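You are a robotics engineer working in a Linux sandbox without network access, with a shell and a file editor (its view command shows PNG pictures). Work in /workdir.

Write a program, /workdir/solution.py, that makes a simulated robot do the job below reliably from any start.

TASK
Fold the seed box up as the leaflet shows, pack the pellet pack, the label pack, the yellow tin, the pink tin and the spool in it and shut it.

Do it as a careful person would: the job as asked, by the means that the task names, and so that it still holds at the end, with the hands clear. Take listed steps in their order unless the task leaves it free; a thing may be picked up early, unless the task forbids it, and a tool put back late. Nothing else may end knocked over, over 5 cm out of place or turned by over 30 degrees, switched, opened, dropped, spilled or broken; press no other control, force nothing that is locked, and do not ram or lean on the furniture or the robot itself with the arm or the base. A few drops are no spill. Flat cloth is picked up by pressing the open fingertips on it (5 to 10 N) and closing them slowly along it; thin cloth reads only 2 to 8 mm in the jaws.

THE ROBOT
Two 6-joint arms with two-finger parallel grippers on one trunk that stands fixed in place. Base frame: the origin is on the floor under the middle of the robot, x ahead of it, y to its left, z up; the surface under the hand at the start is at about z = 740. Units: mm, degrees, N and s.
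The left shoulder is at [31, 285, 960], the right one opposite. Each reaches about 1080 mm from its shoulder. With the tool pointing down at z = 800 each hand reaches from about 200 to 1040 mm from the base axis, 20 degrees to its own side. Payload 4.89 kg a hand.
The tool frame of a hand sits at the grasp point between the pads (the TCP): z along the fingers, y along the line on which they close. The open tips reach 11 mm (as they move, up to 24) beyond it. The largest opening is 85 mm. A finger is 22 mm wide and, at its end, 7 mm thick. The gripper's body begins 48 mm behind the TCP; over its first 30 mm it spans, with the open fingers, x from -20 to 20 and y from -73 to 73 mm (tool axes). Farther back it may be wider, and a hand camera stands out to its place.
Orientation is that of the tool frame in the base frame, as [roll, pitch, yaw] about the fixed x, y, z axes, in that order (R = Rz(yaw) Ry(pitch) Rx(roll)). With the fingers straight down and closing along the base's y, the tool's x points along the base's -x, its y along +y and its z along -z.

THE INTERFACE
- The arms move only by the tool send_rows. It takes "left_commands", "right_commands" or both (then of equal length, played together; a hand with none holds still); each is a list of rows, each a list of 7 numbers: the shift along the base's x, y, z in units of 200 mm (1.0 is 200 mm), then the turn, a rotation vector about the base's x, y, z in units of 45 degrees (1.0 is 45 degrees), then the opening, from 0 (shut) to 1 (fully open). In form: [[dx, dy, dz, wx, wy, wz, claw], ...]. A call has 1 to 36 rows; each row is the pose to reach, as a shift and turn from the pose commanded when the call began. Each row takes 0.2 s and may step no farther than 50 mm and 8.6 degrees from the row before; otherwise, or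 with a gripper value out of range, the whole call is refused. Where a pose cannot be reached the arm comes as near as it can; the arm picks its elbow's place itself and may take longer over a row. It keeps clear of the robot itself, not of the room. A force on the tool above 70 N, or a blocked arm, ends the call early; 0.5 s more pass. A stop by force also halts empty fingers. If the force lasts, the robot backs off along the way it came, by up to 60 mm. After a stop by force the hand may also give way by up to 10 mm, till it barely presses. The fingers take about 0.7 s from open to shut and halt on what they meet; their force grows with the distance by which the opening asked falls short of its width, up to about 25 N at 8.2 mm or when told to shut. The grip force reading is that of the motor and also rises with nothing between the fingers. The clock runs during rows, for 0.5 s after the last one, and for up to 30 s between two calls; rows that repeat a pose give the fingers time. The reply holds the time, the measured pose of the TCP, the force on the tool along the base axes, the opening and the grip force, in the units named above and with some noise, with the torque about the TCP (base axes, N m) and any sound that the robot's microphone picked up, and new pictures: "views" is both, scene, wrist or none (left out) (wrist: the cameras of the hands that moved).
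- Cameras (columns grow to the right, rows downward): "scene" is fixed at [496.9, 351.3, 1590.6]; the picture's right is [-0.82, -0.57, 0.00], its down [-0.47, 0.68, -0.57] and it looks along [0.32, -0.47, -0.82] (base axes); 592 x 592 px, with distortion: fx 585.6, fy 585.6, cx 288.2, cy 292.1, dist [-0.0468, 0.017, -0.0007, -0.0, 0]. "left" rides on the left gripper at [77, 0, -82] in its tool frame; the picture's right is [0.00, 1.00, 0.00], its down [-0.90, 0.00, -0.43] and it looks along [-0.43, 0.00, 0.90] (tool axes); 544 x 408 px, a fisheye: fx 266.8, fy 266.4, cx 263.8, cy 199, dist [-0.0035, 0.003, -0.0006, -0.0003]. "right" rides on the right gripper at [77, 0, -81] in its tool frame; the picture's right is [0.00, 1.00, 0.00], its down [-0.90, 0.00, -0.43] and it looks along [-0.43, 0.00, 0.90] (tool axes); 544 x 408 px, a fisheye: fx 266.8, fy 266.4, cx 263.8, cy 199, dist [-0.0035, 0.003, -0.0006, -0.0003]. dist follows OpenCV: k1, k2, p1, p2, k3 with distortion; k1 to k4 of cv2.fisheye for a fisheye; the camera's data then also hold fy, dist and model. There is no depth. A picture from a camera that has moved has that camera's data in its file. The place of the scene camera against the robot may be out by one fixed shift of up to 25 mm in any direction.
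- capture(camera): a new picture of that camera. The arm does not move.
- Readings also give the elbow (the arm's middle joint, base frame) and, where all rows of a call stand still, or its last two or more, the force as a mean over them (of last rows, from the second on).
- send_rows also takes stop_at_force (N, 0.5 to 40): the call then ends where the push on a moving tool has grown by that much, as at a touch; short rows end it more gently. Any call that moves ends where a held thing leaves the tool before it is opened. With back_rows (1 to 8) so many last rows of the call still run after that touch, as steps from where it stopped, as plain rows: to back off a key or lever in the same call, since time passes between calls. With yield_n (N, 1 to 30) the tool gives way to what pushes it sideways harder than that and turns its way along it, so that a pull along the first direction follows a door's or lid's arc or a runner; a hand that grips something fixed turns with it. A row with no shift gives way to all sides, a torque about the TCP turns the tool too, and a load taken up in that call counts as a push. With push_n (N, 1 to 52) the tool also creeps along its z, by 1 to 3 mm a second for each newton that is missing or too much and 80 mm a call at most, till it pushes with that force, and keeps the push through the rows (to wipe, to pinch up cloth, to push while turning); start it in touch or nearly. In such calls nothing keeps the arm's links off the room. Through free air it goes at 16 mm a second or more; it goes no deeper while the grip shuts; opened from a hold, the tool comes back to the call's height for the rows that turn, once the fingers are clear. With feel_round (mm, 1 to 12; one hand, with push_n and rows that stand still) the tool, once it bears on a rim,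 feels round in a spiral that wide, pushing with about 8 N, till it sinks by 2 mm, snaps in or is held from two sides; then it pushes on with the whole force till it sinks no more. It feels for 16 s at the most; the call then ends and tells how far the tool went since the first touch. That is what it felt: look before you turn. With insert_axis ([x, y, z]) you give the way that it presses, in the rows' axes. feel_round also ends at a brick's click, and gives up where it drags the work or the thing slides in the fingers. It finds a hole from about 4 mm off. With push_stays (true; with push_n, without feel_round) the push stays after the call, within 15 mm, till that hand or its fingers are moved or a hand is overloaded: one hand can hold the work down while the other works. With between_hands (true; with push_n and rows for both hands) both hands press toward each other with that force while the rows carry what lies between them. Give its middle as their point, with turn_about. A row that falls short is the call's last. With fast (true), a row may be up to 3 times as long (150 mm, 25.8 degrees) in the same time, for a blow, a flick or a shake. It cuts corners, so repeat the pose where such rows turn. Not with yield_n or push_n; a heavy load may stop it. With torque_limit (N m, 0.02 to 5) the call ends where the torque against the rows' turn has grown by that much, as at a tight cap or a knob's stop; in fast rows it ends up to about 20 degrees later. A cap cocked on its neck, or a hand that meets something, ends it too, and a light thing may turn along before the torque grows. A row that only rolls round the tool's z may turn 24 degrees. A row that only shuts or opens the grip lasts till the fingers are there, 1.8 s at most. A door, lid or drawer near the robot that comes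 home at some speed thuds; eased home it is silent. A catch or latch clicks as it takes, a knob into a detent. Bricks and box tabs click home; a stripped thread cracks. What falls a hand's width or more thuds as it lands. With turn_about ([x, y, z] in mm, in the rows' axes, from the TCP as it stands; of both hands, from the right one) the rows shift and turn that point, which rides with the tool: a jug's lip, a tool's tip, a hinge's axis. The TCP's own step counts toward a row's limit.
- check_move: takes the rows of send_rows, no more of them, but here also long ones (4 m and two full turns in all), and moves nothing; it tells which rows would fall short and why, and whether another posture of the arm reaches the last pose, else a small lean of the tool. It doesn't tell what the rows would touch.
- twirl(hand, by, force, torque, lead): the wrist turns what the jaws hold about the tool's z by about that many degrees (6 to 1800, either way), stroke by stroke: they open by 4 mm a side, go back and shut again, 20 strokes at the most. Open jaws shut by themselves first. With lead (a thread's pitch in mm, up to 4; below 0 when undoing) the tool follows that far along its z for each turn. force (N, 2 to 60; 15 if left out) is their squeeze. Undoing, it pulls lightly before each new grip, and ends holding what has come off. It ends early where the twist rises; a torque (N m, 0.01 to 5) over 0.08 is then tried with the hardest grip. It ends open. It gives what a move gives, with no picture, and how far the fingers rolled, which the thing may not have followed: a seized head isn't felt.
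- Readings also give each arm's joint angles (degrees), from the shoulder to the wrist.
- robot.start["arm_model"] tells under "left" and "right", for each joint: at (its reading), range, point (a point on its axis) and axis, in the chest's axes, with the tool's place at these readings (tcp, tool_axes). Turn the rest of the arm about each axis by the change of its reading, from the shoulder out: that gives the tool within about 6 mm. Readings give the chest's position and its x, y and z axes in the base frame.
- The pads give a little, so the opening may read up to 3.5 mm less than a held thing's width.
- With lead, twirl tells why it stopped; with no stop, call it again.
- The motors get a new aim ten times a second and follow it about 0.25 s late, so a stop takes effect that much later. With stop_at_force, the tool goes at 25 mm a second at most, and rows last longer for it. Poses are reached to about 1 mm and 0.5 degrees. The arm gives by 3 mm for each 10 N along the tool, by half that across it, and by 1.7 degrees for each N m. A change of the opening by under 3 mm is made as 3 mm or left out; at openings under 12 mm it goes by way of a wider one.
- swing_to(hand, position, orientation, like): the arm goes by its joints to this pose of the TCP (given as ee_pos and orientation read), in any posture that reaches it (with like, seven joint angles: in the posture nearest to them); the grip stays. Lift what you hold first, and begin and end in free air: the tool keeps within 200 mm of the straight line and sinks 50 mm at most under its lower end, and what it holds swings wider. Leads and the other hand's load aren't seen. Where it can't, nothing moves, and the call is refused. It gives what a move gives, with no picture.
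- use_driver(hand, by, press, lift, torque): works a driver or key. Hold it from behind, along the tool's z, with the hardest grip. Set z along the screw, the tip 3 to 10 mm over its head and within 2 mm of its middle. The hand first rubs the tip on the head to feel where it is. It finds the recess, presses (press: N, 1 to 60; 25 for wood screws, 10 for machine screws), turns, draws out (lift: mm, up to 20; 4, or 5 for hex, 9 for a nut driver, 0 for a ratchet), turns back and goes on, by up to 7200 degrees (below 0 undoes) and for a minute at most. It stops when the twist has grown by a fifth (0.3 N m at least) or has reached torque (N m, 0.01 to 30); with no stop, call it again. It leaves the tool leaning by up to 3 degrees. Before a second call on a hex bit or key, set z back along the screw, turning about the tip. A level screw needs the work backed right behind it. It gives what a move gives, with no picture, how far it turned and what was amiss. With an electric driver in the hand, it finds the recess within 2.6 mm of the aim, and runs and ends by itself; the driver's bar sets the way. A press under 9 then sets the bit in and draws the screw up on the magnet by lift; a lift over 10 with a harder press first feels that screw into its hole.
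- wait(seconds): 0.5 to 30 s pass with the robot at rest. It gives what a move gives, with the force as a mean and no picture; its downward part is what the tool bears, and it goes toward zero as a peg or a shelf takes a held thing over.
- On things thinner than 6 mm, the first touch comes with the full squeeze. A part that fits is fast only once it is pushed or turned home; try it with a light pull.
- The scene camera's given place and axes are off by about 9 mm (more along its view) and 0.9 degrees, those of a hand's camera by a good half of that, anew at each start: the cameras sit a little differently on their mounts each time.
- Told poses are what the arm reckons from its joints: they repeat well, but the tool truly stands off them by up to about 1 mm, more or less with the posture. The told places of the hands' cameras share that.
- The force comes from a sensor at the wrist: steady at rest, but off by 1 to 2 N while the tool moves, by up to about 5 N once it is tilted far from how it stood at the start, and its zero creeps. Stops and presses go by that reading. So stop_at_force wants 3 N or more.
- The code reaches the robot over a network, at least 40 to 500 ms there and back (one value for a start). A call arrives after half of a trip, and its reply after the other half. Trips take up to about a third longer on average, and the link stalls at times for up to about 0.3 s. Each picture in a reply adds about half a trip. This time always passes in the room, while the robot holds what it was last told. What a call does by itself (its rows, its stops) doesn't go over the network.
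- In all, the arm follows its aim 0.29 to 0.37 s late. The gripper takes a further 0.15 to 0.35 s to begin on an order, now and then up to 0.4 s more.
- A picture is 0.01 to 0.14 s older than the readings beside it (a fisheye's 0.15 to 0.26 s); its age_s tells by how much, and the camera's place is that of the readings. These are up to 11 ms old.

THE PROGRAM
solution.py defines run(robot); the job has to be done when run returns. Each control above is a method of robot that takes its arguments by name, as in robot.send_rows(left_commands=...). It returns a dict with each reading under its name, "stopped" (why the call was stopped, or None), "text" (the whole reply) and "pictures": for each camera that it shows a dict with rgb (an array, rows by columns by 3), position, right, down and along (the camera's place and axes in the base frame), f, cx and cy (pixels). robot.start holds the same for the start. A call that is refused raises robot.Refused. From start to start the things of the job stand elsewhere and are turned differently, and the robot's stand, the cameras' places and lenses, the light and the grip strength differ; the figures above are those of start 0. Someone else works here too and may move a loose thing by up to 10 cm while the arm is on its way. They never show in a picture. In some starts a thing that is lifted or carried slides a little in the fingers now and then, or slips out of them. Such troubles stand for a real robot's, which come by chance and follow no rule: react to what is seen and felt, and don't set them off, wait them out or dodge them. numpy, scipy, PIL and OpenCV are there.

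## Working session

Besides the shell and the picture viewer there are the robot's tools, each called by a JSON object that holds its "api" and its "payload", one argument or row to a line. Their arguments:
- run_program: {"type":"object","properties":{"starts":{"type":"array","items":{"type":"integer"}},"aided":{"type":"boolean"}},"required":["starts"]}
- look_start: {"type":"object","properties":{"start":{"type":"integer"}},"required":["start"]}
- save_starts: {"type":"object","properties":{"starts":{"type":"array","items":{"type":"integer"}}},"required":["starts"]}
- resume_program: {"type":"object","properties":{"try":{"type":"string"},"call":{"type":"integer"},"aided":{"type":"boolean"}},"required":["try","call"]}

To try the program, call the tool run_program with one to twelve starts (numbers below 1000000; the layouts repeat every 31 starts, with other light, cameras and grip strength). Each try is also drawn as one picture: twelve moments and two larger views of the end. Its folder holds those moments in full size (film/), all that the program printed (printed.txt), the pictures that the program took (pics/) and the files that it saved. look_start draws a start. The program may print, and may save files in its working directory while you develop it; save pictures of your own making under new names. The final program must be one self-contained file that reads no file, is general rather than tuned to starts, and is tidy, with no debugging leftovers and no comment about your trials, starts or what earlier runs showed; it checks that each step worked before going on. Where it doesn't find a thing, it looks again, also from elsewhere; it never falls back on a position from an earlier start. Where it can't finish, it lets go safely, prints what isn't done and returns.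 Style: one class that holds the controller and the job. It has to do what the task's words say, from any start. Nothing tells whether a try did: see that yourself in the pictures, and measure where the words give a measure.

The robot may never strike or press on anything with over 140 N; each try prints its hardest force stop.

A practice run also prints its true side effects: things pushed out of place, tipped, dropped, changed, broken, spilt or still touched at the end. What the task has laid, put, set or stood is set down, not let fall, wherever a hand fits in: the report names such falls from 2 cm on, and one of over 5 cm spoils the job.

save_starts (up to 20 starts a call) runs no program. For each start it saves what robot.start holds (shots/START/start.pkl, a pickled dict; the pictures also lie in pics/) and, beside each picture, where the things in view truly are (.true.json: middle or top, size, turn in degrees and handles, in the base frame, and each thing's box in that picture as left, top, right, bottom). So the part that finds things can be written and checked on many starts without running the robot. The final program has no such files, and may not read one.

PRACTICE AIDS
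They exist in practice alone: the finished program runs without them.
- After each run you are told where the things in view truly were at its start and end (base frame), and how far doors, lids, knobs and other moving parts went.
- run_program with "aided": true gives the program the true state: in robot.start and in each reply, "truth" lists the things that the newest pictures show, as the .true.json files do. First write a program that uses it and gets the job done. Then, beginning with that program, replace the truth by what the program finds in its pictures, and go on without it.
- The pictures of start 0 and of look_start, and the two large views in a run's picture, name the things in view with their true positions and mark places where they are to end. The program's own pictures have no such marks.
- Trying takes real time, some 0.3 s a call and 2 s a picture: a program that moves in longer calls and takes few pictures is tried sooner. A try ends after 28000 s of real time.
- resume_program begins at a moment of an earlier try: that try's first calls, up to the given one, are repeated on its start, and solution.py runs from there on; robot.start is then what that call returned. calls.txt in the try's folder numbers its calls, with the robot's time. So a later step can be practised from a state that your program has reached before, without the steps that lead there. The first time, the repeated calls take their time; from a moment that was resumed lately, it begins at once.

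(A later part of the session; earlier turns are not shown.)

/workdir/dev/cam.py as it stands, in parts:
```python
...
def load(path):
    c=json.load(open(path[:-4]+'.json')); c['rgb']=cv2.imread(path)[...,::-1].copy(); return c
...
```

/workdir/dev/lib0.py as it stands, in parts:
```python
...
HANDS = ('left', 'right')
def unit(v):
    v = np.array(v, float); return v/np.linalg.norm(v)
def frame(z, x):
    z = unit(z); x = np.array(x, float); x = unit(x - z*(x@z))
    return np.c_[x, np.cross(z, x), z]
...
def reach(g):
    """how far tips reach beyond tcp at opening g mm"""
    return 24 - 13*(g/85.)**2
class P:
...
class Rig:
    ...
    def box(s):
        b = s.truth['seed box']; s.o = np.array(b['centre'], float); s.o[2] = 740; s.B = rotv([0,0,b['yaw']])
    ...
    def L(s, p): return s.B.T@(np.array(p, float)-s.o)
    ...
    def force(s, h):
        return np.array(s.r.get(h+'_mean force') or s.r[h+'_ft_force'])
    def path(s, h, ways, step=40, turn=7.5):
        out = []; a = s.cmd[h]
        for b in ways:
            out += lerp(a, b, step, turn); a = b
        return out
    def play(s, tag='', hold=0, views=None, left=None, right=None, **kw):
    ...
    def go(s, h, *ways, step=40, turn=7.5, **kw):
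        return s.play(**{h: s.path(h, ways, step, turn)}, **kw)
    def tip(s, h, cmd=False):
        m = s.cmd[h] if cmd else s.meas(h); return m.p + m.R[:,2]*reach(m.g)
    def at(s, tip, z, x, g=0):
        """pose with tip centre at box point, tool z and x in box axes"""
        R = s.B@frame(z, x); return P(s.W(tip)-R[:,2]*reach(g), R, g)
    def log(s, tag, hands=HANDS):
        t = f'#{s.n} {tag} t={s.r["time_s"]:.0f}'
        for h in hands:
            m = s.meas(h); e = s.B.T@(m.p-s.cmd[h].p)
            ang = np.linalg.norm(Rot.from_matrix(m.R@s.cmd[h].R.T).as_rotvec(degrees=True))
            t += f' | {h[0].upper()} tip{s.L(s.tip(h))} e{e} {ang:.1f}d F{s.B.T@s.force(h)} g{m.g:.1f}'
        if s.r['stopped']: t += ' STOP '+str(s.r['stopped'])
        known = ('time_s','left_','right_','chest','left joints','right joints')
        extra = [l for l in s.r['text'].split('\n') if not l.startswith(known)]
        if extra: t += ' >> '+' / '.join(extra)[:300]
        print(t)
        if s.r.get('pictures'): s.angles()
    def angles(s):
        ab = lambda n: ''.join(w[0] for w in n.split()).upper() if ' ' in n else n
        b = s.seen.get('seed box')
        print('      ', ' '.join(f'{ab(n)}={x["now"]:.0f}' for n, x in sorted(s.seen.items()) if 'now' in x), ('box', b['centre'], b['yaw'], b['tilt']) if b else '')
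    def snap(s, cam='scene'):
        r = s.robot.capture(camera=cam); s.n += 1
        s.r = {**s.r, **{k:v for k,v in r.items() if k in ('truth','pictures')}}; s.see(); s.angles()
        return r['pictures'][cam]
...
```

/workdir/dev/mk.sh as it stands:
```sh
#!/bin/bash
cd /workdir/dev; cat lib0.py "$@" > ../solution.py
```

View /workdir/m0.png

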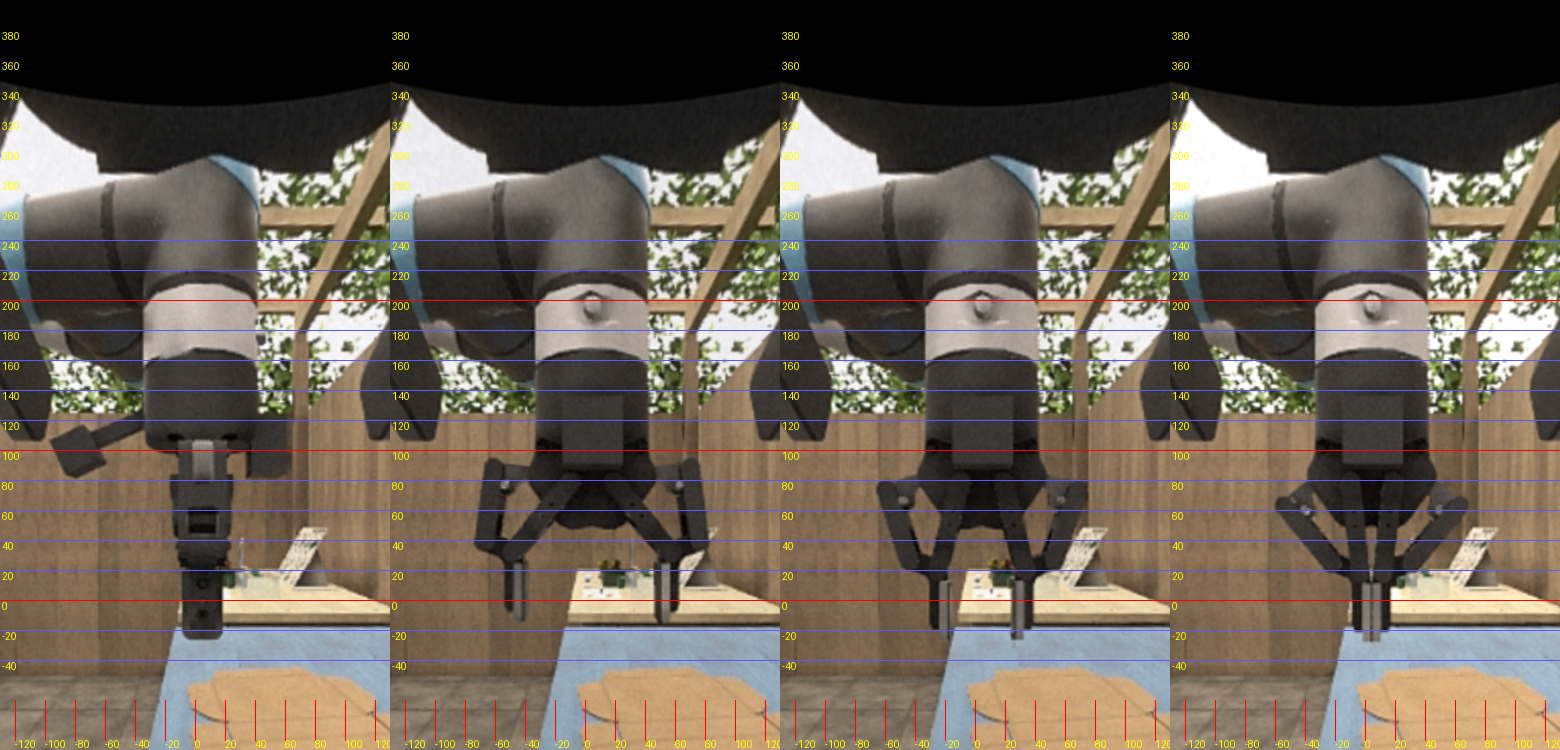

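```bash
cd /workdir/dev; python3 - <<'EOF'
s=open('lib0.py').read()
s=s.replace("return 24 - 13*(g/85.)**2","return float(np.interp(g,[0,10,20,30,40,50,60,70,78,85],[24.1,24.2,24.0,23.4,22.4,21.0,19.0,16.3,13.6,10.9]))")
s=s.replace("if s.r['stopped']: t += ' STOP '+str(s.r['stopped'])","if s.r['stopped']: t += ' STOP '+str(s.r['stopped']).replace('the force on the tool changed by as much as was asked','touch').split('; the commanded pose now lies')[0]")
s=s.replace("known = ('time_s',","known = ('stopped in','time_s',")
open('lib0.py','w').write(s)
EOF
cat > kin.py <<'EOF'
import numpy as np, pickle
from scipy.spatial.transform import Rotation as Rot
from lib0 import *
class Arm:
    def __init__(s, m, chest):
        k=[0,1,3,4,5,6]
        s.at=np.array(m['at'])[k]; s.rng=np.array(m['range'])[k]; s.pt=np.array(m['point'])[k]+chest
        s.ax=np.array([unit(a) for a in np.array(m['axis'])[k]]); s.tcp=np.array(m['tcp'])+chest; s.R0=Rot.from_matrix(np.array(m['tool_axes']).T).as_matrix()
    def fk(s,q):
        R=np.eye(3); t=np.zeros(3); pts=[]; axs=[]
        for i in range(6):
            p=R@s.pt[i]+t; a=R@s.ax[i]; pts.append(p); axs.append(a)
            th=np.radians(q[i]-s.at[i]); K=np.array([[0,-a[2],a[1]],[a[2],0,-a[0]],[-a[1],a[0],0]])
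            Q=np.eye(3)+np.sin(th)*K+(1-np.cos(th))*K@K
            R=Q@R; t=Q@(t-p)+p
        return R@s.tcp+t,R@s.R0,np.array(pts),np.array(axs)
    def ik(s,p,R,q=None,it=60):
        q=np.array(s.at if q is None else q,float)
        for _ in range(it):
            p0,R0,pts,axs=s.fk(q)
            e=np.r_[p-p0,200*Rot.from_matrix(R@R0.T).as_rotvec()]
            if np.linalg.norm(e)<.05: break
            J=np.r_[np.cross(axs,p0-pts).T,200*axs.T]
            d=np.degrees(J.T@np.linalg.solve(J@J.T+25*np.eye(6),e))
            q=np.clip(q+d*min(1,15/np.abs(d).max()),s.rng[:,0],s.rng[:,1])
        return q,np.linalg.norm(e)
st=pickle.load(open('/workdir/shots/0/start.pkl','rb'))
arms={h:Arm(st['arm_model'][h],np.array(st['chest position'])) for h in HANDS}
if __name__=='__main__':
    print(arms['right'].fk([13.3,35.5,103.0,138.7,90.0,13.2])[:2])
    print(arms['left'].fk([-10.3,18.9,99.9,98.4,27.3,-112.7])[:2])
    for tilt in (0,20,35,50):
      print('tilt',tilt)
      for y in range(100,-451,-50):
        row=''
        for x in range(600,1001,50):
            d=unit([x-60,y-420,0]); z=np.cos(np.radians(tilt))*np.array([0,0,-1])+np.sin(np.radians(tilt))*d
            R=frame(z,[-1,0,0]); q,e=arms['left'].ik(np.array([x,y,743])-24*z,R)
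            row+=f'{q[2]:5.0f}' if e<1 else '    -'
        print(f'{y:5d}',row)
EOF
python3 kin.py; python3 -c "
import pickle
for s in range(31):
    d=pickle.load(open(f'/workdir/shots/{s}/start.pkl','rb')); print(s,d['chest position'],d['left_ee_pos'],d['right_ee_pos'],d['left_orientation'][2],d['right_orientation'][2], d['pictures']['scene']['position'])
" | awk 'NR%4==1'
```

```text
(array([ 620. , -149.9,  770.6]), array([[-1., -0.,  0.],
       [-0.,  1.,  0.],
       [-0.,  0., -1.]]))
(array([ 649.7,  172.3, 1034.1]), array([[-0. ,  1. ,  0. ],
       [ 0.4,  0. , -0.9],
       [-0.9, -0. , -0.4]]))
tilt 0
  100   102   94   85   74   63   49   29    -    -
   50    97   89   79   69   57   42   15    -    -
    0    91   83   73   63   50   32    -    -    -
  -50    84   76   66   55   40   14    -    -    -
 -100    77   68   58   45   26    -    -    -    -
 -150    69   59   47   31    -    -    -    -    -
 -200    59   48   33    -    -    -    -    -    -
 -250    46   33    -    -    -    -    -    -    -
 -300    29    -    -    -    -    -    -    -    -
 -350     -    -    -    -    -    -    -    -    -
 -400     -    -    -    -    -    -    -    -    -
 -450     -    -    -    -    -    -    -    -    -
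tilt 20
  100   117  110  102   93   84   73   61   47   25
   50   113  105   97   89   79   68   56   40    7
    0   108  100   92   83   74   63   49   30    -
  -50   102   94   86   77   67   55   40   13    -
 -100    95   88   80   71   60   47   28    -    -
 -150    88   81   72   63   51   35    -    -    -
 -200    80   73   64   53   39   16    -    -    -
 -250    71   63   53   41   21    -    -    -    -
 -300    61   52   40   22    -    -    -    -    -
 -350    49   37   19    -    -    -    -    -    -
 -400    31    7    -    -    -    -    -    -    -
 -450     -    -    -    -    -    -    -    -    -
tilt 35
  100   125  118  110  102   94   84   74   62   47
   50   121  114  106   98   89   80   69   56   40
    0   116  109  101   93   84   75   63   50   31
  -50   110  103   96   88   79   69   57   42   17
 -100   104   97   90   82   72   62   49   31    -
 -150    98   91   83   75   65   53   38   10    -
 -200    90   83   76   67   56   43   23    -    -
 -250    82   75   67   57   45   28    -    -    -
 -300    73   66   57   45   30    -    -    -    -
 -350    63   55   44   29    -    -    -    -    -
 -400    51   40   25    -    -    -    -    -    -
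 -450    34   17    -    -    -    -    -    -    -
tilt 50
  100   128  121  114  106   98   89   79   68   55
   50   124  117  110  102   94   85   75   64   50
    0   119  113  106   98   89   80   70   58   43
  -50   114  107  100   93   84   75   64   51   34
 -100   108  102   95   87   78   68   57   43   20
 -150   102   95   88   80   71   61   48   31    -
 -200    95   88   81   73   63   52   37    8    -
 -250    88   81   73   64   54   41   20    -    -
 -300    79   72   64   54   42   24    -    -    -
 -350    70   62   53   41   25    -    -    -    -
 -400    59   50   39   22    -    -    -    -    -
 -450    45   34   15    -    -    -    -    -    -
0 [-0.2, -0.1, 959.8] [529.8, 183.2, 996.9] [674.0, -260.5, 1045.8] 180.0 -180.0 [ 496.9  351.3 1590.6]
4 [0.0, 0.1, 960.1] [561.7, 236.7, 1017.9] [608.1, -382.1, 1051.2] 180.0 -179.9 [ 335.   259.6 1588.5]
8 [0.2, -0.0, 959.8] [628.6, 241.7, 972.2] [579.7, -245.7, 1015.5] 180.0 -180.0 [ 585.4 -765.1 1498. ]
12 [0.0, -0.1, 960.1] [519.2, 211.2, 1026.6] [509.9, -231.7, 1018.3] 180.0 179.9 [ 575.5  463.1 1529.4]
16 [0.1, -0.1, 960.0] [692.0, 340.2, 973.8] [587.0, -323.6, 1077.8] -179.9 -179.9 [ 373.8  373.5 1640. ]
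20 [-0.0, -0.2, 959.8] [631.2, 431.3, 975.4] [612.2, -100.8, 1037.9] -179.9 179.9 [ 490.4 -723.  1359.9]
24 [0.1, 0.1, 959.9] [674.2, 277.1, 1056.7] [704.7, -215.1, 975.6] -180.0 -179.9 [ 563.1  315.5 1617.8]
28 [0.1, 0.1, 960.1] [598.8, 312.6, 1014.5] [522.1, -203.9, 987.5] 180.0 180.0 [ 499.  -591.5 1572.7]
```

```bash
cd /workdir/dev; cat > e2.py <<'EOF'
def run(robot):
    s = Rig(robot); s.box()
    sd=lambda a: np.sin(np.radians(a)); cd=lambda a: np.cos(np.radians(a))
    zl=[0,sd(35),-cd(35)]
    H=lambda z: s.at([-30,-50,z],zl,[0,-1,0])
    D=lambda x,z: s.at([x,20,z],[0,0,-1],[1,0,0])
    s.play('app',hold=2,left=s.path('left',[H(100),H(14)]),right=s.path('right',[D(170,100),D(170,8)]))
    s.go('left',H(-5),stop_at_force=6,step=2,tag='hold')
    s.go('left',s.cmd['left']+[0,0,-3],hold=3,tag='press')
    s.go('right',D(170,0.7),hold=2,tag='down')
    s.go('right',D(155,0.7),stop_at_force=3,step=1,tag='touch')
    x0=s.L(s.tip('right'))[0]; r=51.2
    def arc(a,pr): return D(x0-r+r*cd(a)+1.5*sd(a)-pr, 0.7+r*sd(a))
    s.go('right',arc(0,0.6),hold=3,tag='pr')
    for a in (5,10,20,30,45,60,75,90):
        s.go('right',arc(a-2.5,0.6),arc(a,0.6),hold=4,step=3,tag=f'a{a}',views='wrist' if a in (5,20,45,90) else None)
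    s.go('right',D(200,52),hold=3,tag='rel',views='wrist')
    robot.wait(seconds=10); s.snap('right')
EOF
./mk.sh e2.py
```

```text
(no output)
```

{"api": "run_program", "payload": {
  "starts": [9],
  "aided": true
}}

```text
start 9: the program ran to its end; ended at 46 s after 17 calls; force stops 0; side effects: seed box is still touched; picture: runs/005_start9/film.png
truly, at the start (base frame, mm): seed box middle [752.0, -245.0, 741.0], turned 173.0 degrees; pellet pack middle [655.0, 28.0, 752.0], turned -159.0 degrees; seed box inside top [752.0, -247.0, 743.0], turned 173.0 degrees; label pack middle [860.0, 242.0, 750.0], turned 96.0 degrees; yellow tin middle [898.0, 75.0, 751.0], turned -42.0 degrees; pink tin middle [952.0, -24.0, 751.0], turned 1.0 degrees; spool middle [638.0, 169.0, 753.0], turned 156.0 degrees; seed box right back ear middle [612.0, -340.0, 741.0], turned to 0.0 degrees (shut 90.0, open 0.0); seed box right side middle [626.0, -229.0, 741.0], turned to 0.0 degrees (shut 90.0, open 0.0); seed box right lid wing middle [608.0, -451.0, 741.0], turned to 0.0 degrees (shut 90.0, open 0.0); seed box back wall middle [738.0, -356.0, 741.0], turned to -0.0 degrees (shut 90.0, open 0.0); seed box right front ear middle [640.0, -117.0, 741.0], turned to -0.0 degrees (shut 90.0, open 0.0); seed box lid middle [724.0, -462.0, 741.0], turned to 0.0 degrees (shut 90.0, open 0.0); seed box front wall middle [766.0, -134.0, 741.0], turned to -0.0 degrees (shut 90.0, open 0.0); seed box lid flap middle [712.0, -564.0, 741.0], turned to 0.0 degrees (shut 90.0, open 0.0); seed box wall top middle [770.0, -105.0, 741.0], turned to -0.0 degrees (shut 90.0, open 0.0)
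truly, at the end (base frame, mm): seed box middle [753.0, -245.0, 742.0], turned 173.0 degrees; pellet pack middle [655.0, 28.0, 752.0], turned -159.0 degrees; seed box inside top [753.0, -247.0, 743.0], turned 173.0 degrees; label pack middle [860.0, 242.0, 750.0], turned 96.0 degrees; yellow tin middle [898.0, 75.0, 751.0], turned -42.0 degrees; pink tin middle [952.0, -24.0, 751.0], turned 1.0 degrees; spool middle [638.0, 169.0, 753.0], turned 156.0 degrees; seed box front wall middle [767.0, -134.0, 742.0], turned to 0.0 degrees (shut 90.0, open 0.0); seed box wall top middle [771.0, -105.0, 742.0], turned to -0.0 degrees (shut 90.0, open 0.0); seed box right side middle [627.0, -229.0, 741.0], turned to -0.0 degrees (shut 90.0, open 0.0); seed box inner wall middle [774.0, -77.0, 742.0], turned to -0.0 degrees (shut 90.0, open 0.0); seed box left front ear middle [893.0, -149.0, 742.0], turned to 0.0 degrees (shut 90.0, open 0.0); seed box left side middle [879.0, -261.0, 742.0], turned to 0.0 degrees (shut 90.0, open 0.0); seed box right back ear middle [613.0, -340.0, 742.0], turned to 0.0 degrees (shut 90.0, open 0.0); seed box right front ear middle [641.0, -118.0, 742.0], turned to 0.0 degrees (shut 90.0, open 0.0); seed box back wall middle [739.0, -356.0, 741.0], turned to -0.0 degrees (shut 90.0, open 0.0)
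truly, parts that move: seed box right back ear turns from 90 (shut) to 0 (open) degrees: 0 at the start, 0 to 0 on the way, 0 at the end; seed box right side turns from 90 (shut) to 0 (open) degrees: 0 at the start, 0 to 0 on the way, -0 at the end; seed box right lid wing turns from 90 (shut) to 0 (open) degrees: 0 at the start, 0 to 0 on the way, 0 at the end; seed box back wall turns from 90 (shut) to 0 (open) degrees: -0 at the start, -0 to -0 on the way, -0 at the end; seed box right front ear turns from 90 (shut) to 0 (open) degrees: -0 at the start, -0 to -0 on the way, 0 at the end; seed box lid turns from 90 (shut) to 0 (open) degrees: 0 at the start, 0 to 0 on the way, 0 at the end; seed box front wall turns from 90 (shut) to 0 (open) degrees: -0 at the start, -0 to -0 on the way, 0 at the end; seed box lid flap turns from 90 (shut) to 0 (open) degrees: 0 at the start, 0 to 0 on the way, 0 at the end
#1 app t=4 | L tip[-30.2 -49.9  14. ] e[-0.2  0.2  0.1] 0.2d F[-0.8  0.1 -0.4] g0.0 | R tip[170.1  20.1   7.9] e[ 0.   0.1 -0.1] 0.1d F[ 0.4 -0.5  0.4] g0.0
#2 hold t=6 | L tip[-30.1 -50.    9.2] e[0. 0. 0.] 0.0d F[-0.4  0.1  0.9] g0.0 STOP stopped in row 6 (left hand): touch
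#3 press t=8 | L tip[-30.1 -50.    9.2] e[0.  0.  2.9] 0.1d F[ 0.7 -0.2  4.9] g0.0
#4 down t=10 | R tip[170.2  20.2   0.8] e[0.2 0.2 0.1] 0.0d F[ 0.3 -0.4  0.4] g0.0
#5 touch t=12 | R tip[162.8  20.5   1.1] e[0. 0. 0.] 0.0d F[ 0.5 -0.6 -0.1] g0.0 STOP stopped in row 10 (right hand): touch
#6 pr t=14 | R tip[162.1  20.2   0.1] e[-0.2  0.2 -0.6] 0.1d F[ 1.2 -0.2  0.5] g0.0
#7 a5 t=16 | R tip[161.9  20.3   4.4] e[-0.2  0.3 -0.8] 0.0d F[ 0.3 -0.3 -0.4] g0.0
       BW=-0 FW=0 IW=-0 LFE=0 LS=0 RBE=0 RFE=0 RS=0 WT=-0 ('box', [753.0, -245.0, 742.0], 173.0, 0)
#8 a10 t=18 | R tip[161.7  20.2   9.5] e[ 0.   0.2 -0.1] 0.0d F[ 0.3 -0.4 -0.5] g0.0
#9 a20 t=20 | R tip[159.7  19.7  18. ] e[ 0.  -0.3 -0.2] 0.1d F[ 0.6 -0.4 -0.4] g0.0
       BW=-0 FW=0 IW=-0 LFE=0 LS=0 RBE=0 RFE=0 RS=0 WT=-0 ('box', [753.0, -245.0, 742.0], 173.0, 0)
#10 a30 t=23 | R tip[156.1  19.9  25.4] e[-0.1 -0.1 -0.9] 0.1d F[ 0.4 -0.2 -0.3] g0.0
#11 a45 t=25 | R tip[148.7  19.5  36.4] e[ 0.5 -0.5 -0.5] 0.0d F[ 0.6 -0.7 -0.5] g0.0
       BW=-0 FW=0 IW=-0 LFE=0 LS=0 RBE=0 RFE=0 RS=0 WT=-0 ('box', [753.0, -245.0, 742.0], 173.0, 0)
#12 a60 t=28 | R tip[138.5  19.4  44.6] e[ 0.6 -0.6 -0.4] 0.1d F[ 0.4 -0.3 -0.2] g0.0
#13 a75 t=31 | R tip[125.2  20.2  50. ] e[-0.5  0.2 -0.2] 0.1d F[ 0.7 -0.5  0.2] g0.0
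#14 a90 t=33 | R tip[112.3  19.9  51.4] e[-0.2 -0.1 -0.5] 0.1d F[ 0.3 -0.4  0.1] g0.0
       BW=-0 FW=0 IW=-0 LFE=0 LS=0 RBE=0 RFE=0 RS=0 WT=-0 ('box', [753.0, -245.0, 742.0], 173.0, 0)
#15 rel t=35 | R tip[200.1  19.3  51.8] e[ 0.1 -0.7 -0.2] 0.1d F[ 0.3 -0.5  0.2] g0.0
       BW=-0 FW=0 IW=-0 LFE=0 LS=0 RBE=0 RFE=0 RS=0 WT=-0 ('box', [753.0, -245.0, 742.0], 173.0, 0)
       BW=-0 FW=0 IW=-0 LFE=0 LS=0 RBE=0 RFE=0 RS=-0 WT=-0 ('box', [753.0, -245.0, 742.0], 173.0, 0)
```

```bash
cd /workdir/dev; cat > e2.py <<'EOF'
def run(robot):
    s = Rig(robot); s.box()
    sd=lambda a: np.sin(np.radians(a)); cd=lambda a: np.cos(np.radians(a))
    zl=[0,sd(35),-cd(35)]
    H=lambda z: s.at([30,-40,z],zl,[0,-1,0])
    D=lambda x,z: s.at([x,20,z],[0,0,-1],[1,0,0])
    s.play('app',hold=2,left=s.path('left',[H(100),H(14)]),right=s.path('right',[D(170,100),D(170,8)]))
    s.go('left',H(-5),stop_at_force=6,step=2,tag='hold')
    s.go('left',s.cmd['left']+[0,0,-5],hold=3,tag='press')
    s.go('left',s.cmd['left']+[0,0,-4],hold=3,tag='press')
    s.go('right',D(170,0.9),hold=2,tag='down')
    s.go('right',D(163.5,0.9),step=1,tag='touch',hold=2)
    x0=163.7; r=51.2
    def arc(a,pr): return D(x0-r+r*cd(a)+1.5*sd(a)-pr, 0.9+r*sd(a))
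    for pr in (1,2,3): s.go('right',arc(0,pr),hold=3,tag='pr')
    for a in (5,10,20,30,45,60,75,90):
        s.go('right',arc(a-2.5,3),arc(a,3),hold=4,step=3,tag=f'a{a}',views='wrist' if a in (5,20,45,90) else None)
    s.go('right',D(200,52),hold=3,tag='rel',views='wrist')
    robot.wait(seconds=10); s.snap('right')
EOF
./mk.sh e2.py
```

```text
(no output)
```

{"api": "run_program", "payload": {
  "starts": [9],
  "aided": true
}}

```text
start 9: the program ran to its end; ended at 51 s after 20 calls; force stops 0; side effects: seed box is still touched; picture: runs/006_start9/film.png
truly, at the start (base frame, mm): seed box middle [752.0, -245.0, 741.0], turned 173.0 degrees; pellet pack middle [655.0, 28.0, 752.0], turned -159.0 degrees; seed box inside top [752.0, -247.0, 743.0], turned 173.0 degrees; label pack middle [860.0, 242.0, 750.0], turned 96.0 degrees; yellow tin middle [898.0, 75.0, 751.0], turned -42.0 degrees; pink tin middle [952.0, -24.0, 751.0], turned 1.0 degrees; spool middle [638.0, 169.0, 753.0], turned 156.0 degrees; seed box right back ear middle [612.0, -340.0, 741.0], turned to 0.0 degrees (shut 90.0, open 0.0); seed box right side middle [626.0, -229.0, 741.0], turned to 0.0 degrees (shut 90.0, open 0.0); seed box right lid wing middle [608.0, -451.0, 741.0], turned to 0.0 degrees (shut 90.0, open 0.0); seed box back wall middle [738.0, -356.0, 741.0], turned to -0.0 degrees (shut 90.0, open 0.0); seed box right front ear middle [640.0, -117.0, 741.0], turned to -0.0 degrees (shut 90.0, open 0.0); seed box lid middle [724.0, -462.0, 741.0], turned to 0.0 degrees (shut 90.0, open 0.0); seed box front wall middle [766.0, -134.0, 741.0], turned to -0.0 degrees (shut 90.0, open 0.0); seed box lid flap middle [712.0, -564.0, 741.0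], turned to 0.0 degrees (shut 90.0, open 0.0); seed box wall top middle [770.0, -105.0, 741.0], turned to -0.0 degrees (shut 90.0, open 0.0)
truly, at the end (base frame, mm): seed box middle [753.0, -245.0, 741.0], turned 173.0 degrees; pellet pack middle [655.0, 28.0, 752.0], turned -159.0 degrees; seed box inside top [753.0, -246.0, 743.0], turned 173.0 degrees; label pack middle [860.0, 242.0, 750.0], turned 96.0 degrees; yellow tin middle [898.0, 75.0, 751.0], turned -42.0 degrees; pink tin middle [952.0, -24.0, 751.0], turned 1.0 degrees; spool middle [638.0, 169.0, 753.0], turned 156.0 degrees; seed box front wall middle [767.0, -133.0, 742.0], turned to 0.0 degrees (shut 90.0, open 0.0); seed box wall top middle [770.0, -105.0, 742.0], turned to -0.0 degrees (shut 90.0, open 0.0); seed box right side middle [627.0, -230.0, 742.0], turned to 1.3 degrees (shut 90.0, open 0.0); seed box right front ear middle [641.0, -118.0, 742.0], turned to 0.0 degrees (shut 90.0, open 0.0); seed box inner wall middle [774.0, -76.0, 742.0], turned to -0.0 degrees (shut 90.0, open 0.0); seed box right back ear middle [614.0, -341.0, 742.0], turned to 0.0 degrees (shut 90.0, open 0.0); seed box left side middle [880.0, -260.0, 742.0], turned to 0.0 degrees (shut 90.0, open 0.0); seed box left front ear middle [893.0, -148.0, 742.0], turned to 0.0 degrees (shut 90.0, open 0.0); seed box back wall middle [740.0, -356.0, 741.0], turned to 0.0 degrees (shut 90.0, open 0.0)
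truly, parts that move: seed box right back ear turns from 90 (shut) to 0 (open) degrees: 0 at the start, 0 to 0 on the way, 0 at the end; seed box right side turns from 90 (shut) to 0 (open) degrees: 0 at the start, 0 to 1.3 on the way, 1.3 at the end; seed box right lid wing turns from 90 (shut) to 0 (open) degrees: 0 at the start, 0 to 0 on the way, 0 at the end; seed box back wall turns from 90 (shut) to 0 (open) degrees: -0 at the start, -0 to -0 on the way, 0 at the end; seed box right front ear turns from 90 (shut) to 0 (open) degrees: -0 at the start, -0 to -0 on the way, 0 at the end; seed box lid turns from 90 (shut) to 0 (open) degrees: 0 at the start, 0 to 0 on the way, 0 at the end; seed box front wall turns from 90 (shut) to 0 (open) degrees: -0 at the start, -0 to -0 on the way, 0 at the end; seed box lid flap turns from 90 (shut) to 0 (open) degrees: 0 at the start, 0 to 0 on the way, 0 at the end
#1 app t=4 | L tip[ 30.  -39.6  14.1] e[0.  0.4 0.2] 0.2d F[-0.8  0.  -0.3] g0.0 | R tip[169.9  20.    7.8] e[-0.2  0.  -0.2] 0.1d F[ 0.7 -0.4  0.7] g0.0
#2 hold t=6 | L tip[ 30.2 -39.8   9.2] e[0. 0. 0.] 0.0d F[-1.1  0.1  0.7] g0.0 STOP stopped in row 6 (left hand): touch
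#3 press t=8 | L tip[ 30.2 -39.9   9. ] e[ 0.  -0.1  4.7] 0.2d F[ 1.5 -0.6  8.3] g0.0
#4 press t=10 | L tip[ 30.2 -39.9   8.9] e[ 0.  -0.2  8.6] 0.4d F[ 3.7 -1.1 15.8] g0.0
#5 down t=11 | R tip[170.5  20.    1.2] e[0.4 0.  0.3] 0.1d F[ 0.4 -0.6  0.2] g0.0
#6 touch t=14 | R tip[164.2  20.5   1.2] e[0.6 0.5 0.3] 0.1d F[ 0.8 -0.5  0. ] g0.0
#7 pr t=16 | R tip[163.1  20.3   1. ] e[0.3 0.3 0.1] 0.2d F[ 1.8 -0.   0.3] g0.0
#8 pr t=17 | R tip[163.   20.4   1. ] e[1.2 0.3 0.1] 0.2d F[3.1 0.6 0. ] g0.0
#9 pr t=19 | R tip[162.6  20.1   1.3] e[1.8 0.  0.4] 0.3d F[4.3 1.1 0.2] g0.0
#10 a5 t=21 | R tip[160.8  20.1   5.7] e[0.1 0.1 0.3] 0.1d F[ 0.9 -0.2 -0.5] g0.0
       BW=0 FW=0 IW=-0 LFE=0 LS=0 RBE=0 RFE=0 RS=1 WT=-0 ('box', [753.0, -245.0, 741.0], 173.0, 0)
#11 a10 t=23 | R tip[160.4  19.9   9.7] e[ 0.2 -0.1 -0.1] 0.1d F[ 0.4 -0.4 -0.5] g0.0
#12 a20 t=25 | R tip[158.6  20.1  18.4] e[ 0.4  0.1 -0. ] 0.1d F[ 0.5 -0.3 -0.9] g0.0
       BW=0 FW=0 IW=-0 LFE=0 LS=0 RBE=0 RFE=0 RS=1 WT=-0 ('box', [753.0, -245.0, 741.0], 173.0, 0)
#13 a30 t=28 | R tip[155.1  20.   26.7] e[0.4 0.  0.2] 0.1d F[ 0.4 -0.1 -0.3] g0.0
#14 a45 t=30 | R tip[147.   20.3  37.2] e[0.2 0.3 0.1] 0.1d F[ 0.2 -0.3 -0.5] g0.0
       BW=0 FW=0 IW=-0 LFE=0 LS=0 RBE=0 RFE=0 RS=1 WT=-0 ('box', [753.0, -245.0, 741.0], 173.0, 0)
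#15 a60 t=33 | R tip[136.7  20.1  45.6] e[0.3 0.1 0.4] 0.1d F[ 0.5 -0.1 -0.3] g0.0
#16 a75 t=36 | R tip[124.6  19.8  50.8] e[ 0.3 -0.2  0.4] 0.1d F[ 0.5 -0.6 -0.1] g0.0
#17 a90 t=38 | R tip[111.2  20.8  52.2] e[0.2 0.8 0.1] 0.1d F[ 0.8 -0.2 -0.2] g0.0
       BW=0 FW=0 IW=-0 LFE=0 LS=0 RBE=0 RFE=0 RS=1 WT=-0 ('box', [753.0, -245.0, 741.0], 173.0, 0)
#18 rel t=40 | R tip[200.4  20.   51.8] e[ 0.4 -0.  -0.2] 0.1d F[ 0.3 -0.3 -0.2] g0.0
       BW=0 FW=0 IW=-0 LFE=0 LS=0 RBE=0 RFE=0 RS=1 WT=-0 ('box', [753.0, -245.0, 741.0], 173.0, 0)
       BW=0 FW=0 IW=-0 LFE=0 LS=0 RBE=0 RFE=0 RS=1 WT=-0 ('box', [753.0, -245.0, 741.0], 173.0, 0)
```

```bash
cd /workdir/dev; cat > e2.py <<'EOF'
def run(robot):
    s = Rig(robot); s.box()
    sd=lambda a: np.sin(np.radians(a)); cd=lambda a: np.cos(np.radians(a))
    zl=[0,sd(35),-cd(35)]
    H=lambda z: s.at([30,-20,z],zl,[0,-1,0])
    D=lambda x,z: s.at([x,30,z],[0,0,-1],[1,0,0])
    s.play('app',hold=2,left=s.path('left',[H(100),H(14)]),right=s.path('right',[D(170,100),D(170,8)]))
    s.go('left',H(9),H(-8),hold=3,step=3,tag='press')
    s.go('right',D(168,0),hold=2,tag='down',step=3)
    x0=163.7; r=51.2
    def arc(a,pr): return D(x0-r+r*cd(a)+1.5*sd(a)-pr, 0.0+r*sd(a))
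    s.go('right',arc(0,6),step=1,hold=3,tag='pr')
    for a in (1.5,3,5,10,20,30,45,60,75,90):
        s.go('right',arc(a,6),hold=3,step=2,tag=f'a{a}',views='wrist' if a in (5,20,45,90) else None)
    s.go('right',D(200,52),hold=3,tag='rel',views='wrist')
    robot.wait(seconds=10); s.snap('right')
EOF
./mk.sh e2.py
```

```text
(no output)
```

{"api": "run_program", "payload": {
  "starts": [9],
  "aided": true
}}

```text
start 9: the program ran to its end; ended at 50 s after 17 calls; force stops 0; side effects: seed box is still touched; picture: runs/007_start9/film.png
truly, at the start (base frame, mm): seed box middle [752.0, -245.0, 741.0], turned 173.0 degrees; pellet pack middle [655.0, 28.0, 752.0], turned -159.0 degrees; seed box inside top [752.0, -247.0, 743.0], turned 173.0 degrees; label pack middle [860.0, 242.0, 750.0], turned 96.0 degrees; yellow tin middle [898.0, 75.0, 751.0], turned -42.0 degrees; pink tin middle [952.0, -24.0, 751.0], turned 1.0 degrees; spool middle [638.0, 169.0, 753.0], turned 156.0 degrees; seed box right back ear middle [612.0, -340.0, 741.0], turned to 0.0 degrees (shut 90.0, open 0.0); seed box right side middle [626.0, -229.0, 741.0], turned to 0.0 degrees (shut 90.0, open 0.0); seed box right lid wing middle [608.0, -451.0, 741.0], turned to 0.0 degrees (shut 90.0, open 0.0); seed box back wall middle [738.0, -356.0, 741.0], turned to -0.0 degrees (shut 90.0, open 0.0); seed box right front ear middle [640.0, -117.0, 741.0], turned to -0.0 degrees (shut 90.0, open 0.0); seed box lid middle [724.0, -462.0, 741.0], turned to 0.0 degrees (shut 90.0, open 0.0); seed box front wall middle [766.0, -134.0, 741.0], turned to -0.0 degrees (shut 90.0, open 0.0); seed box lid flap middle [712.0, -564.0, 741.0], turned to 0.0 degrees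 (shut 90.0, open 0.0); seed box wall top middle [770.0, -105.0, 741.0], turned to -0.0 degrees (shut 90.0, open 0.0)
truly, at the end (base frame, mm): seed box middle [755.0, -245.0, 741.0], turned 173.0 degrees; pellet pack middle [655.0, 28.0, 752.0], turned -159.0 degrees; seed box inside top [755.0, -247.0, 743.0], turned 173.0 degrees; label pack middle [860.0, 242.0, 750.0], turned 96.0 degrees; yellow tin middle [898.0, 75.0, 751.0], turned -42.0 degrees; pink tin middle [952.0, -24.0, 751.0], turned 1.0 degrees; spool middle [638.0, 169.0, 753.0], turned 156.0 degrees; seed box front wall middle [768.0, -134.0, 742.0], turned to 0.0 degrees (shut 90.0, open 0.0); seed box right side middle [629.0, -230.0, 741.0], turned to 0.0 degrees (shut 90.0, open 0.0); seed box wall top middle [771.0, -105.0, 742.0], turned to -0.0 degrees (shut 90.0, open 0.0); seed box right front ear middle [642.0, -119.0, 742.0], turned to 0.0 degrees (shut 90.0, open 0.0); seed box right back ear middle [616.0, -341.0, 742.0], turned to 0.0 degrees (shut 90.0, open 0.0); seed box inner wall middle [775.0, -77.0, 742.0], turned to -0.0 degrees (shut 90.0, open 0.0); seed box back wall middle [742.0, -357.0, 742.0], turned to 0.0 degrees (shut 90.0, open 0.0); seed box left side middle [881.0, -260.0, 742.0], turned to 0.0 degrees (shut 90.0, open 0.0); seed box left front ear middle [894.0, -148.0, 742.0], turned to 0.0 degrees (shut 90.0, open 0.0)
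truly, parts that move: seed box right back ear turns from 90 (shut) to 0 (open) degrees: 0 at the start, 0 to 0 on the way, 0 at the end; seed box right side turns from 90 (shut) to 0 (open) degrees: 0 at the start, 0 to 7.1 on the way, 0 at the end; seed box right lid wing turns from 90 (shut) to 0 (open) degrees: 0 at the start, 0 to 0 on the way, 0 at the end; seed box back wall turns from 90 (shut) to 0 (open) degrees: -0 at the start, -0 to -0 on the way, 0 at the end; seed box right front ear turns from 90 (shut) to 0 (open) degrees: -0 at the start, -0 to -0 on the way, 0 at the end; seed box lid turns from 90 (shut) to 0 (open) degrees: 0 at the start, 0 to 0 on the way, 0 at the end; seed box front wall turns from 90 (shut) to 0 (open) degrees: -0 at the start, -0 to -0 on the way, 0 at the end; seed box lid flap turns from 90 (shut) to 0 (open) degrees: 0 at the start, 0 to 0 on the way, 0 at the end
#1 app t=4 | L tip[ 30.1 -19.6  13.6] e[ 0.1  0.4 -0.3] 0.1d F[-0.9  0.1 -0.4] g0.0 | R tip[170.1  30.5   7.8] e[ 0.2  0.5 -0.2] 0.2d F[ 0.4 -0.4  0.2] g0.0
#2 press t=8 | L tip[ 30.3 -19.6   8.8] e[ 0.3  0.2 16.7] 0.7d F[ 8.8 -3.2 30. ] g0.0
#3 down t=10 | R tip[168.   29.8   0.4] e[ 0.1 -0.2  0.4] 0.2d F[ 0.5 -0.1  0.5] g0.0
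#4 pr t=14 | R tip[161.4  30.4   0.1] e[3.5 0.4 0.1] 0.4d F[11.6  0.7  4.6] g0.0
#5 a1.5 t=15 | R tip[161.1  30.6   0.1] e[ 3.3  0.5 -1.2] 0.4d F[10.1 -0.5  1.7] g0.0
#6 a3 t=17 | R tip[160.7  30.7   1.2] e[ 2.9  0.6 -1.5] 0.5d F[ 8.5  2.  -0.8] g0.0
#7 a5 t=19 | R tip[160.7  30.7   2.8] e[ 2.9  0.6 -1.7] 0.5d F[ 8.4  2.  -1.1] g0.0
       BW=0 FW=0 IW=-0 LFE=0 LS=0 RBE=0 RFE=0 RS=3 WT=-0 ('box', [754.0, -245.0, 741.0], 173.0, 0)
#8 a10 t=21 | R tip[159.9  30.7   6.5] e[ 2.6  0.6 -2.4] 0.5d F[ 8.4  2.2 -2.1] g0.0
#9 a20 t=23 | R tip[154.9  29.9  17.5] e[-0.1 -0.1 -0. ] 0.2d F[ 0.5  0.1 -0.6] g0.0
       BW=0 FW=0 IW=-0 LFE=0 LS=0 RBE=0 RFE=0 RS=0 WT=-0 ('box', [755.0, -245.0, 741.0], 173.0, 0)
#10 a30 t=26 | R tip[151.6  30.8  25.5] e[ 0.1  0.8 -0.1] 0.2d F[ 0.5 -0.5 -0.7] g0.0
#11 a45 t=28 | R tip[143.7  30.1  36.1] e[ 0.   0.  -0.1] 0.2d F[ 0.6 -0.4 -0.4] g0.0
       BW=0 FW=0 IW=-0 LFE=0 LS=0 RBE=0 RFE=0 RS=0 WT=-0 ('box', [755.0, -245.0, 741.0], 173.0, 0)
#12 a60 t=31 | R tip[133.2  30.5  44.3] e[-0.1  0.5 -0. ] 0.2d F[ 0.4 -0.5 -0.4] g0.0
#13 a75 t=34 | R tip[121.1  30.5  49.4] e[-0.   0.5 -0.1] 0.2d F[ 0.3 -0.3 -0.1] g0.0
#14 a90 t=37 | R tip[108.2  30.7  51.3] e[0.3 0.7 0.1] 0.2d F[ 0.6 -0.3 -0.2] g0.0
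       BW=0 FW=0 IW=-0 LFE=0 LS=0 RBE=0 RFE=0 RS=0 WT=-0 ('box', [755.0, -245.0, 741.0], 173.0, 0)
#15 rel t=39 | R tip[200.3  30.8  51.5] e[ 0.3  0.8 -0.5] 0.2d F[ 0.4 -0.3 -0.2] g0.0
       BW=0 FW=0 IW=-0 LFE=0 LS=0 RBE=0 RFE=0 RS=0 WT=-0 ('box', [755.0, -245.0, 741.0], 173.0, 0)
       BW=0 FW=0 IW=-0 LFE=0 LS=0 RBE=0 RFE=0 RS=0 WT=-0 ('box', [755.0, -245.0, 741.0], 173.0, 0)
```

```bash
cd /workdir/dev; cat > e2.py <<'EOF'
def run(robot):
    s = Rig(robot); s.box()
    sd=lambda a: np.sin(np.radians(a)); cd=lambda a: np.cos(np.radians(a))
    zl=[0,sd(35),-cd(35)]
    H=lambda z: s.at([-20,-20,z],zl,[0,-1,0])
    s.play('app',hold=2,left=s.path('left',[H(100),H(14)]))
    s.go('left',H(9),H(-10),hold=3,step=3,tag='press')
    r=51.2
    for mode,pr in (('pad',5),('pad',8),('side',8),('back',8)):
        s.box()
        if mode=='side': D=lambda x,z: s.at([x+11,50,z],[0,0,-1],[1,0,0])
        if mode=='back': D=lambda x,z: s.at([x+7,50,z],[0,0,-1],[0,1,0])
        if mode=='pad': D=lambda x,z: s.at([x-42.5,50,z+42.5*sd(4)+0.4],[-sd(4),0,-cd(4)],[0,1,0],85)
        s.go('right',D(170,90),D(160,8),hold=2)
        s.go('right',D(158,0),hold=2,tag='down',step=3)
        def arc(a,pr): return D(101.5+r*cd(a)+1.5*sd(a)-pr, r*sd(a))
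        s.go('right',arc(0,pr),step=1.5,hold=2,tag=mode)
        s.play(right=[arc(a,pr) for a in (2,5,9,14,20,26,32,38,44,50)],hold=2,views='wrist',tag='arc')
        s.go('right',D(170,60),hold=3,tag='rel',views='wrist')
        if s.truth['right side']['now']>8: break
    robot.wait(seconds=10); s.snap('right')
EOF
./mk.sh e2.py
```

```text
(no output)
```

{"api": "run_program", "payload": {
  "starts": [9],
  "aided": true
}}

```text
start 9: the program ran to its end; ended at 45 s after 14 calls; force stops 0; side effects: seed box is still touched; picture: runs/008_start9/film.png
truly, at the start (base frame, mm): seed box middle [752.0, -245.0, 741.0], turned 173.0 degrees; pellet pack middle [655.0, 28.0, 752.0], turned -159.0 degrees; seed box inside top [752.0, -247.0, 743.0], turned 173.0 degrees; label pack middle [860.0, 242.0, 750.0], turned 96.0 degrees; yellow tin middle [898.0, 75.0, 751.0], turned -42.0 degrees; pink tin middle [952.0, -24.0, 751.0], turned 1.0 degrees; spool middle [638.0, 169.0, 753.0], turned 156.0 degrees; seed box right back ear middle [612.0, -340.0, 741.0], turned to 0.0 degrees (shut 90.0, open 0.0); seed box right side middle [626.0, -229.0, 741.0], turned to 0.0 degrees (shut 90.0, open 0.0); seed box right lid wing middle [608.0, -451.0, 741.0], turned to 0.0 degrees (shut 90.0, open 0.0); seed box back wall middle [738.0, -356.0, 741.0], turned to -0.0 degrees (shut 90.0, open 0.0); seed box right front ear middle [640.0, -117.0, 741.0], turned to -0.0 degrees (shut 90.0, open 0.0); seed box lid middle [724.0, -462.0, 741.0], turned to 0.0 degrees (shut 90.0, open 0.0); seed box front wall middle [766.0, -134.0, 741.0], turned to -0.0 degrees (shut 90.0, open 0.0); seed box lid flap middle [712.0, -564.0, 741.0],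 turned to 0.0 degrees (shut 90.0, open 0.0); seed box wall top middle [770.0, -105.0, 741.0], turned to -0.0 degrees (shut 90.0, open 0.0)
truly, at the end (base frame, mm): seed box middle [757.0, -245.0, 741.0], turned 174.0 degrees; pellet pack middle [655.0, 28.0, 752.0], turned -159.0 degrees; seed box inside top [756.0, -247.0, 743.0], turned 174.0 degrees; label pack middle [860.0, 242.0, 750.0], turned 96.0 degrees; yellow tin middle [898.0, 75.0, 751.0], turned -42.0 degrees; pink tin middle [952.0, -24.0, 751.0], turned 1.0 degrees; spool middle [638.0, 169.0, 753.0], turned 156.0 degrees; seed box right side middle [632.0, -231.0, 751.0], turned to 20.9 degrees (shut 90.0, open 0.0); seed box front wall middle [769.0, -133.0, 742.0], turned to 0.1 degrees (shut 90.0, open 0.0); seed box right back ear middle [620.0, -342.0, 751.0], turned to 0.0 degrees (shut 90.0, open 0.0); seed box wall top middle [772.0, -105.0, 742.0], turned to -0.0 degrees (shut 90.0, open 0.0); seed box left side middle [883.0, -259.0, 742.0], turned to 0.0 degrees (shut 90.0, open 0.0); seed box left front ear middle [895.0, -147.0, 742.0], turned to 0.0 degrees (shut 90.0, open 0.0); seed box inner wall middle [775.0, -77.0, 742.0], turned to -0.0 degrees (shut 90.0, open 0.0); seed box back wall middle [744.0, -357.0, 741.0], turned to 0.0 degrees (shut 90.0, open 0.0); seed box right front ear middle [644.0, -119.0, 751.0], turned to 0.0 degrees (shut 90.0, open 0.0)
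truly, parts that move: seed box right back ear turns from 90 (shut) to 0 (open) degrees: 0 at the start, 0 to 0 on the way, 0 at the end; seed box right side turns from 90 (shut) to 0 (open) degrees: 0 at the start, 0 to 49 on the way, 20.9 at the end; seed box right lid wing turns from 90 (shut) to 0 (open) degrees: 0 at the start, 0 to 0 on the way, 0 at the end; seed box back wall turns from 90 (shut) to 0 (open) degrees: -0 at the start, -0 to -0 on the way, 0 at the end; seed box right front ear turns from 90 (shut) to 0 (open) degrees: -0 at the start, -0 to -0 on the way, 0 at the end; seed box lid turns from 90 (shut) to 0 (open) degrees: 0 at the start, 0 to 0 on the way, 0 at the end; seed box front wall turns from 90 (shut) to 0 (open) degrees: -0 at the start, -0 to 0.1 on the way, 0.1 at the end; seed box lid flap turns from 90 (shut) to 0 (open) degrees: 0 at the start, 0 to 0 on the way, 0 at the end
#1 app t=4 | L tip[-19.9 -19.7  13.8] e[ 0.   0.3 -0.1] 0.2d F[-0.8  0.  -0.2] g0.0
#2 press t=8 | L tip[-19.7 -19.7   8.7] e[ 0.3  0.1 18.5] 0.8d F[ 9.5 -3.4 31.8] g0.0
#3  t=13 | R tip[117.7  49.9  11.9] e[ 0.2 -0.1  0.6] 0.2d F[ 0.1 -0.6 -0.2] g85.0
#4 down t=15 | R tip[115.4  49.9   3.6] e[-0.1 -0.1  0.3] 0.2d F[ 0.6 -0.6  0.2] g85.0
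#5 pad t=17 | R tip[107.4  50.7   3.2] e[ 2.2  0.7 -0.1] 0.2d F[7.2 0.6 1.4] g85.0
#6 arc t=20 | R tip[88.2 50.  42.4] e[ 0.1  0.  -0.2] 0.2d F[ 0.8 -0.4 -0.8] g85.0
       BW=0 FW=0 IW=-0 LFE=0 LS=0 RBE=0 RFE=0 RS=0 WT=-0 ('box', [754.0, -245.0, 741.0], 173.0, 0)
#7 rel t=22 | R tip[127.4  50.7  63. ] e[-0.1  0.7 -0.3] 0.2d F[ 0.4 -0.4 -0.3] g85.0
       BW=0 FW=0 IW=-0 LFE=0 LS=0 RBE=0 RFE=0 RS=0 WT=-0 ('box', [754.0, -245.0, 741.0], 173.0, 0)
#8  t=24 | R tip[117.4  49.9  11.7] e[-0.1 -0.1  0.4] 0.2d F[ 0.2 -0.6 -0.4] g85.0
#9 down t=26 | R tip[115.2  50.    3.7] e[-0.3  0.   0.4] 0.2d F[ 0.2 -0.2  0.1] g85.0
#10 pad t=29 | R tip[106.1  50.9   3. ] e[ 3.8  0.9 -0.3] 0.6d F[13.6  3.5  0.9] g85.0
#11 arc t=32 | R tip[86.8 50.  42.7] e[1.6 0.  0.1] 0.4d F[7.9 0.6 1.7] g85.0
       BW=0 FW=0 IW=-0 LFE=0 LS=0 RBE=0 RFE=0 RS=49 WT=-0 ('box', [757.0, -245.0, 741.0], 174.0, 0)
#12 rel t=34 | R tip[127.4  49.8  63.3] e[-0.1 -0.2 -0. ] 0.2d F[ 0.5 -0.5 -0.6] g85.0
       BW=0 FW=0 IW=-0 LFE=0 LS=0 RBE=0 RFE=0 RS=21 WT=-0 ('box', [757.0, -245.0, 741.0], 174.0, 0)
       BW=0 FW=0 IW=-0 LFE=0 LS=0 RBE=0 RFE=0 RS=21 WT=-0 ('box', [757.0, -245.0, 741.0], 174.0, 0)
```

```bash
cd /workdir/dev; cat > e3.py <<'EOF'
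def run(robot):
    s = Rig(robot); s.snap('right'); s.box()
    sd=lambda a: np.sin(np.radians(a)); cd=lambda a: np.cos(np.radians(a))
    r=51.2
    D=lambda x,z: s.at([x+11,50,z],[0,0,-1],[1,0,0])
    s.go('right',D(175,90),D(170,30),D(165,4),hold=2)
    f0=s.B.T@s.force('right')
    def pos(a):
        if a<=90: return D(101.5+r*cd(a)+1.5*sd(a)-1, max(4,r*sd(a)-15))
        return D(101.5+38*cd(a)+1.5*sd(a)-1, 1.5+38*sd(a)-1.5*cd(a)-1)
    last=25
    for top in (60,90,120,150,172):
        for a in np.linspace(last,top,4 if top<=90 else 3)[1:]:
            s.play(right=s.path('right',[pos(b) for b in np.linspace(last,a,5)],step=10),hold=4,tag=f'a{a:.0f}',views='wrist'); last=a
            F=s.B.T@s.force('right')-f0; t=s.L(s.tip('right')); th=s.truth['right side']['now']
            c=np.array([r*cd(th),r*sd(th)]) if th<=90 else np.array([t[0]-11-101.5,t[2]-1.5])
            print('   M',round(c[1]*F[0]-c[0]*F[2]))
        s.play(right=[pos(b) for b in np.linspace(top,top-60,6)],hold=3,views='wrist',tag='rel')
        last=s.truth['right side']['now']
    robot.wait(seconds=30); s.snap('right')
EOF
./mk.sh e3.py; cat > lg.sh <<'EOF'
#!/bin/bash
d=$(ls -d /workdir/runs/*/ | tail -1); cat ${d}printed.txt
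EOF
chmod +x lg.sh
python3 - <<'EOF'
s=open('lib0.py').read()
s=s.replace("""' '.join(f'{ab(n)}={x["now"]:.0f}' for n, x in sorted(s.seen.items()) if 'now' in x)""","""' '.join(f'{ab(n)}={x["now"]:.0f}' for n, x in sorted(s.seen.items()) if 'now' in x and abs(x['now'])>=.5)""")
open('lib0.py','w').write(s)
EOF
./mk.sh e3.py
```

```text
(no output)
```

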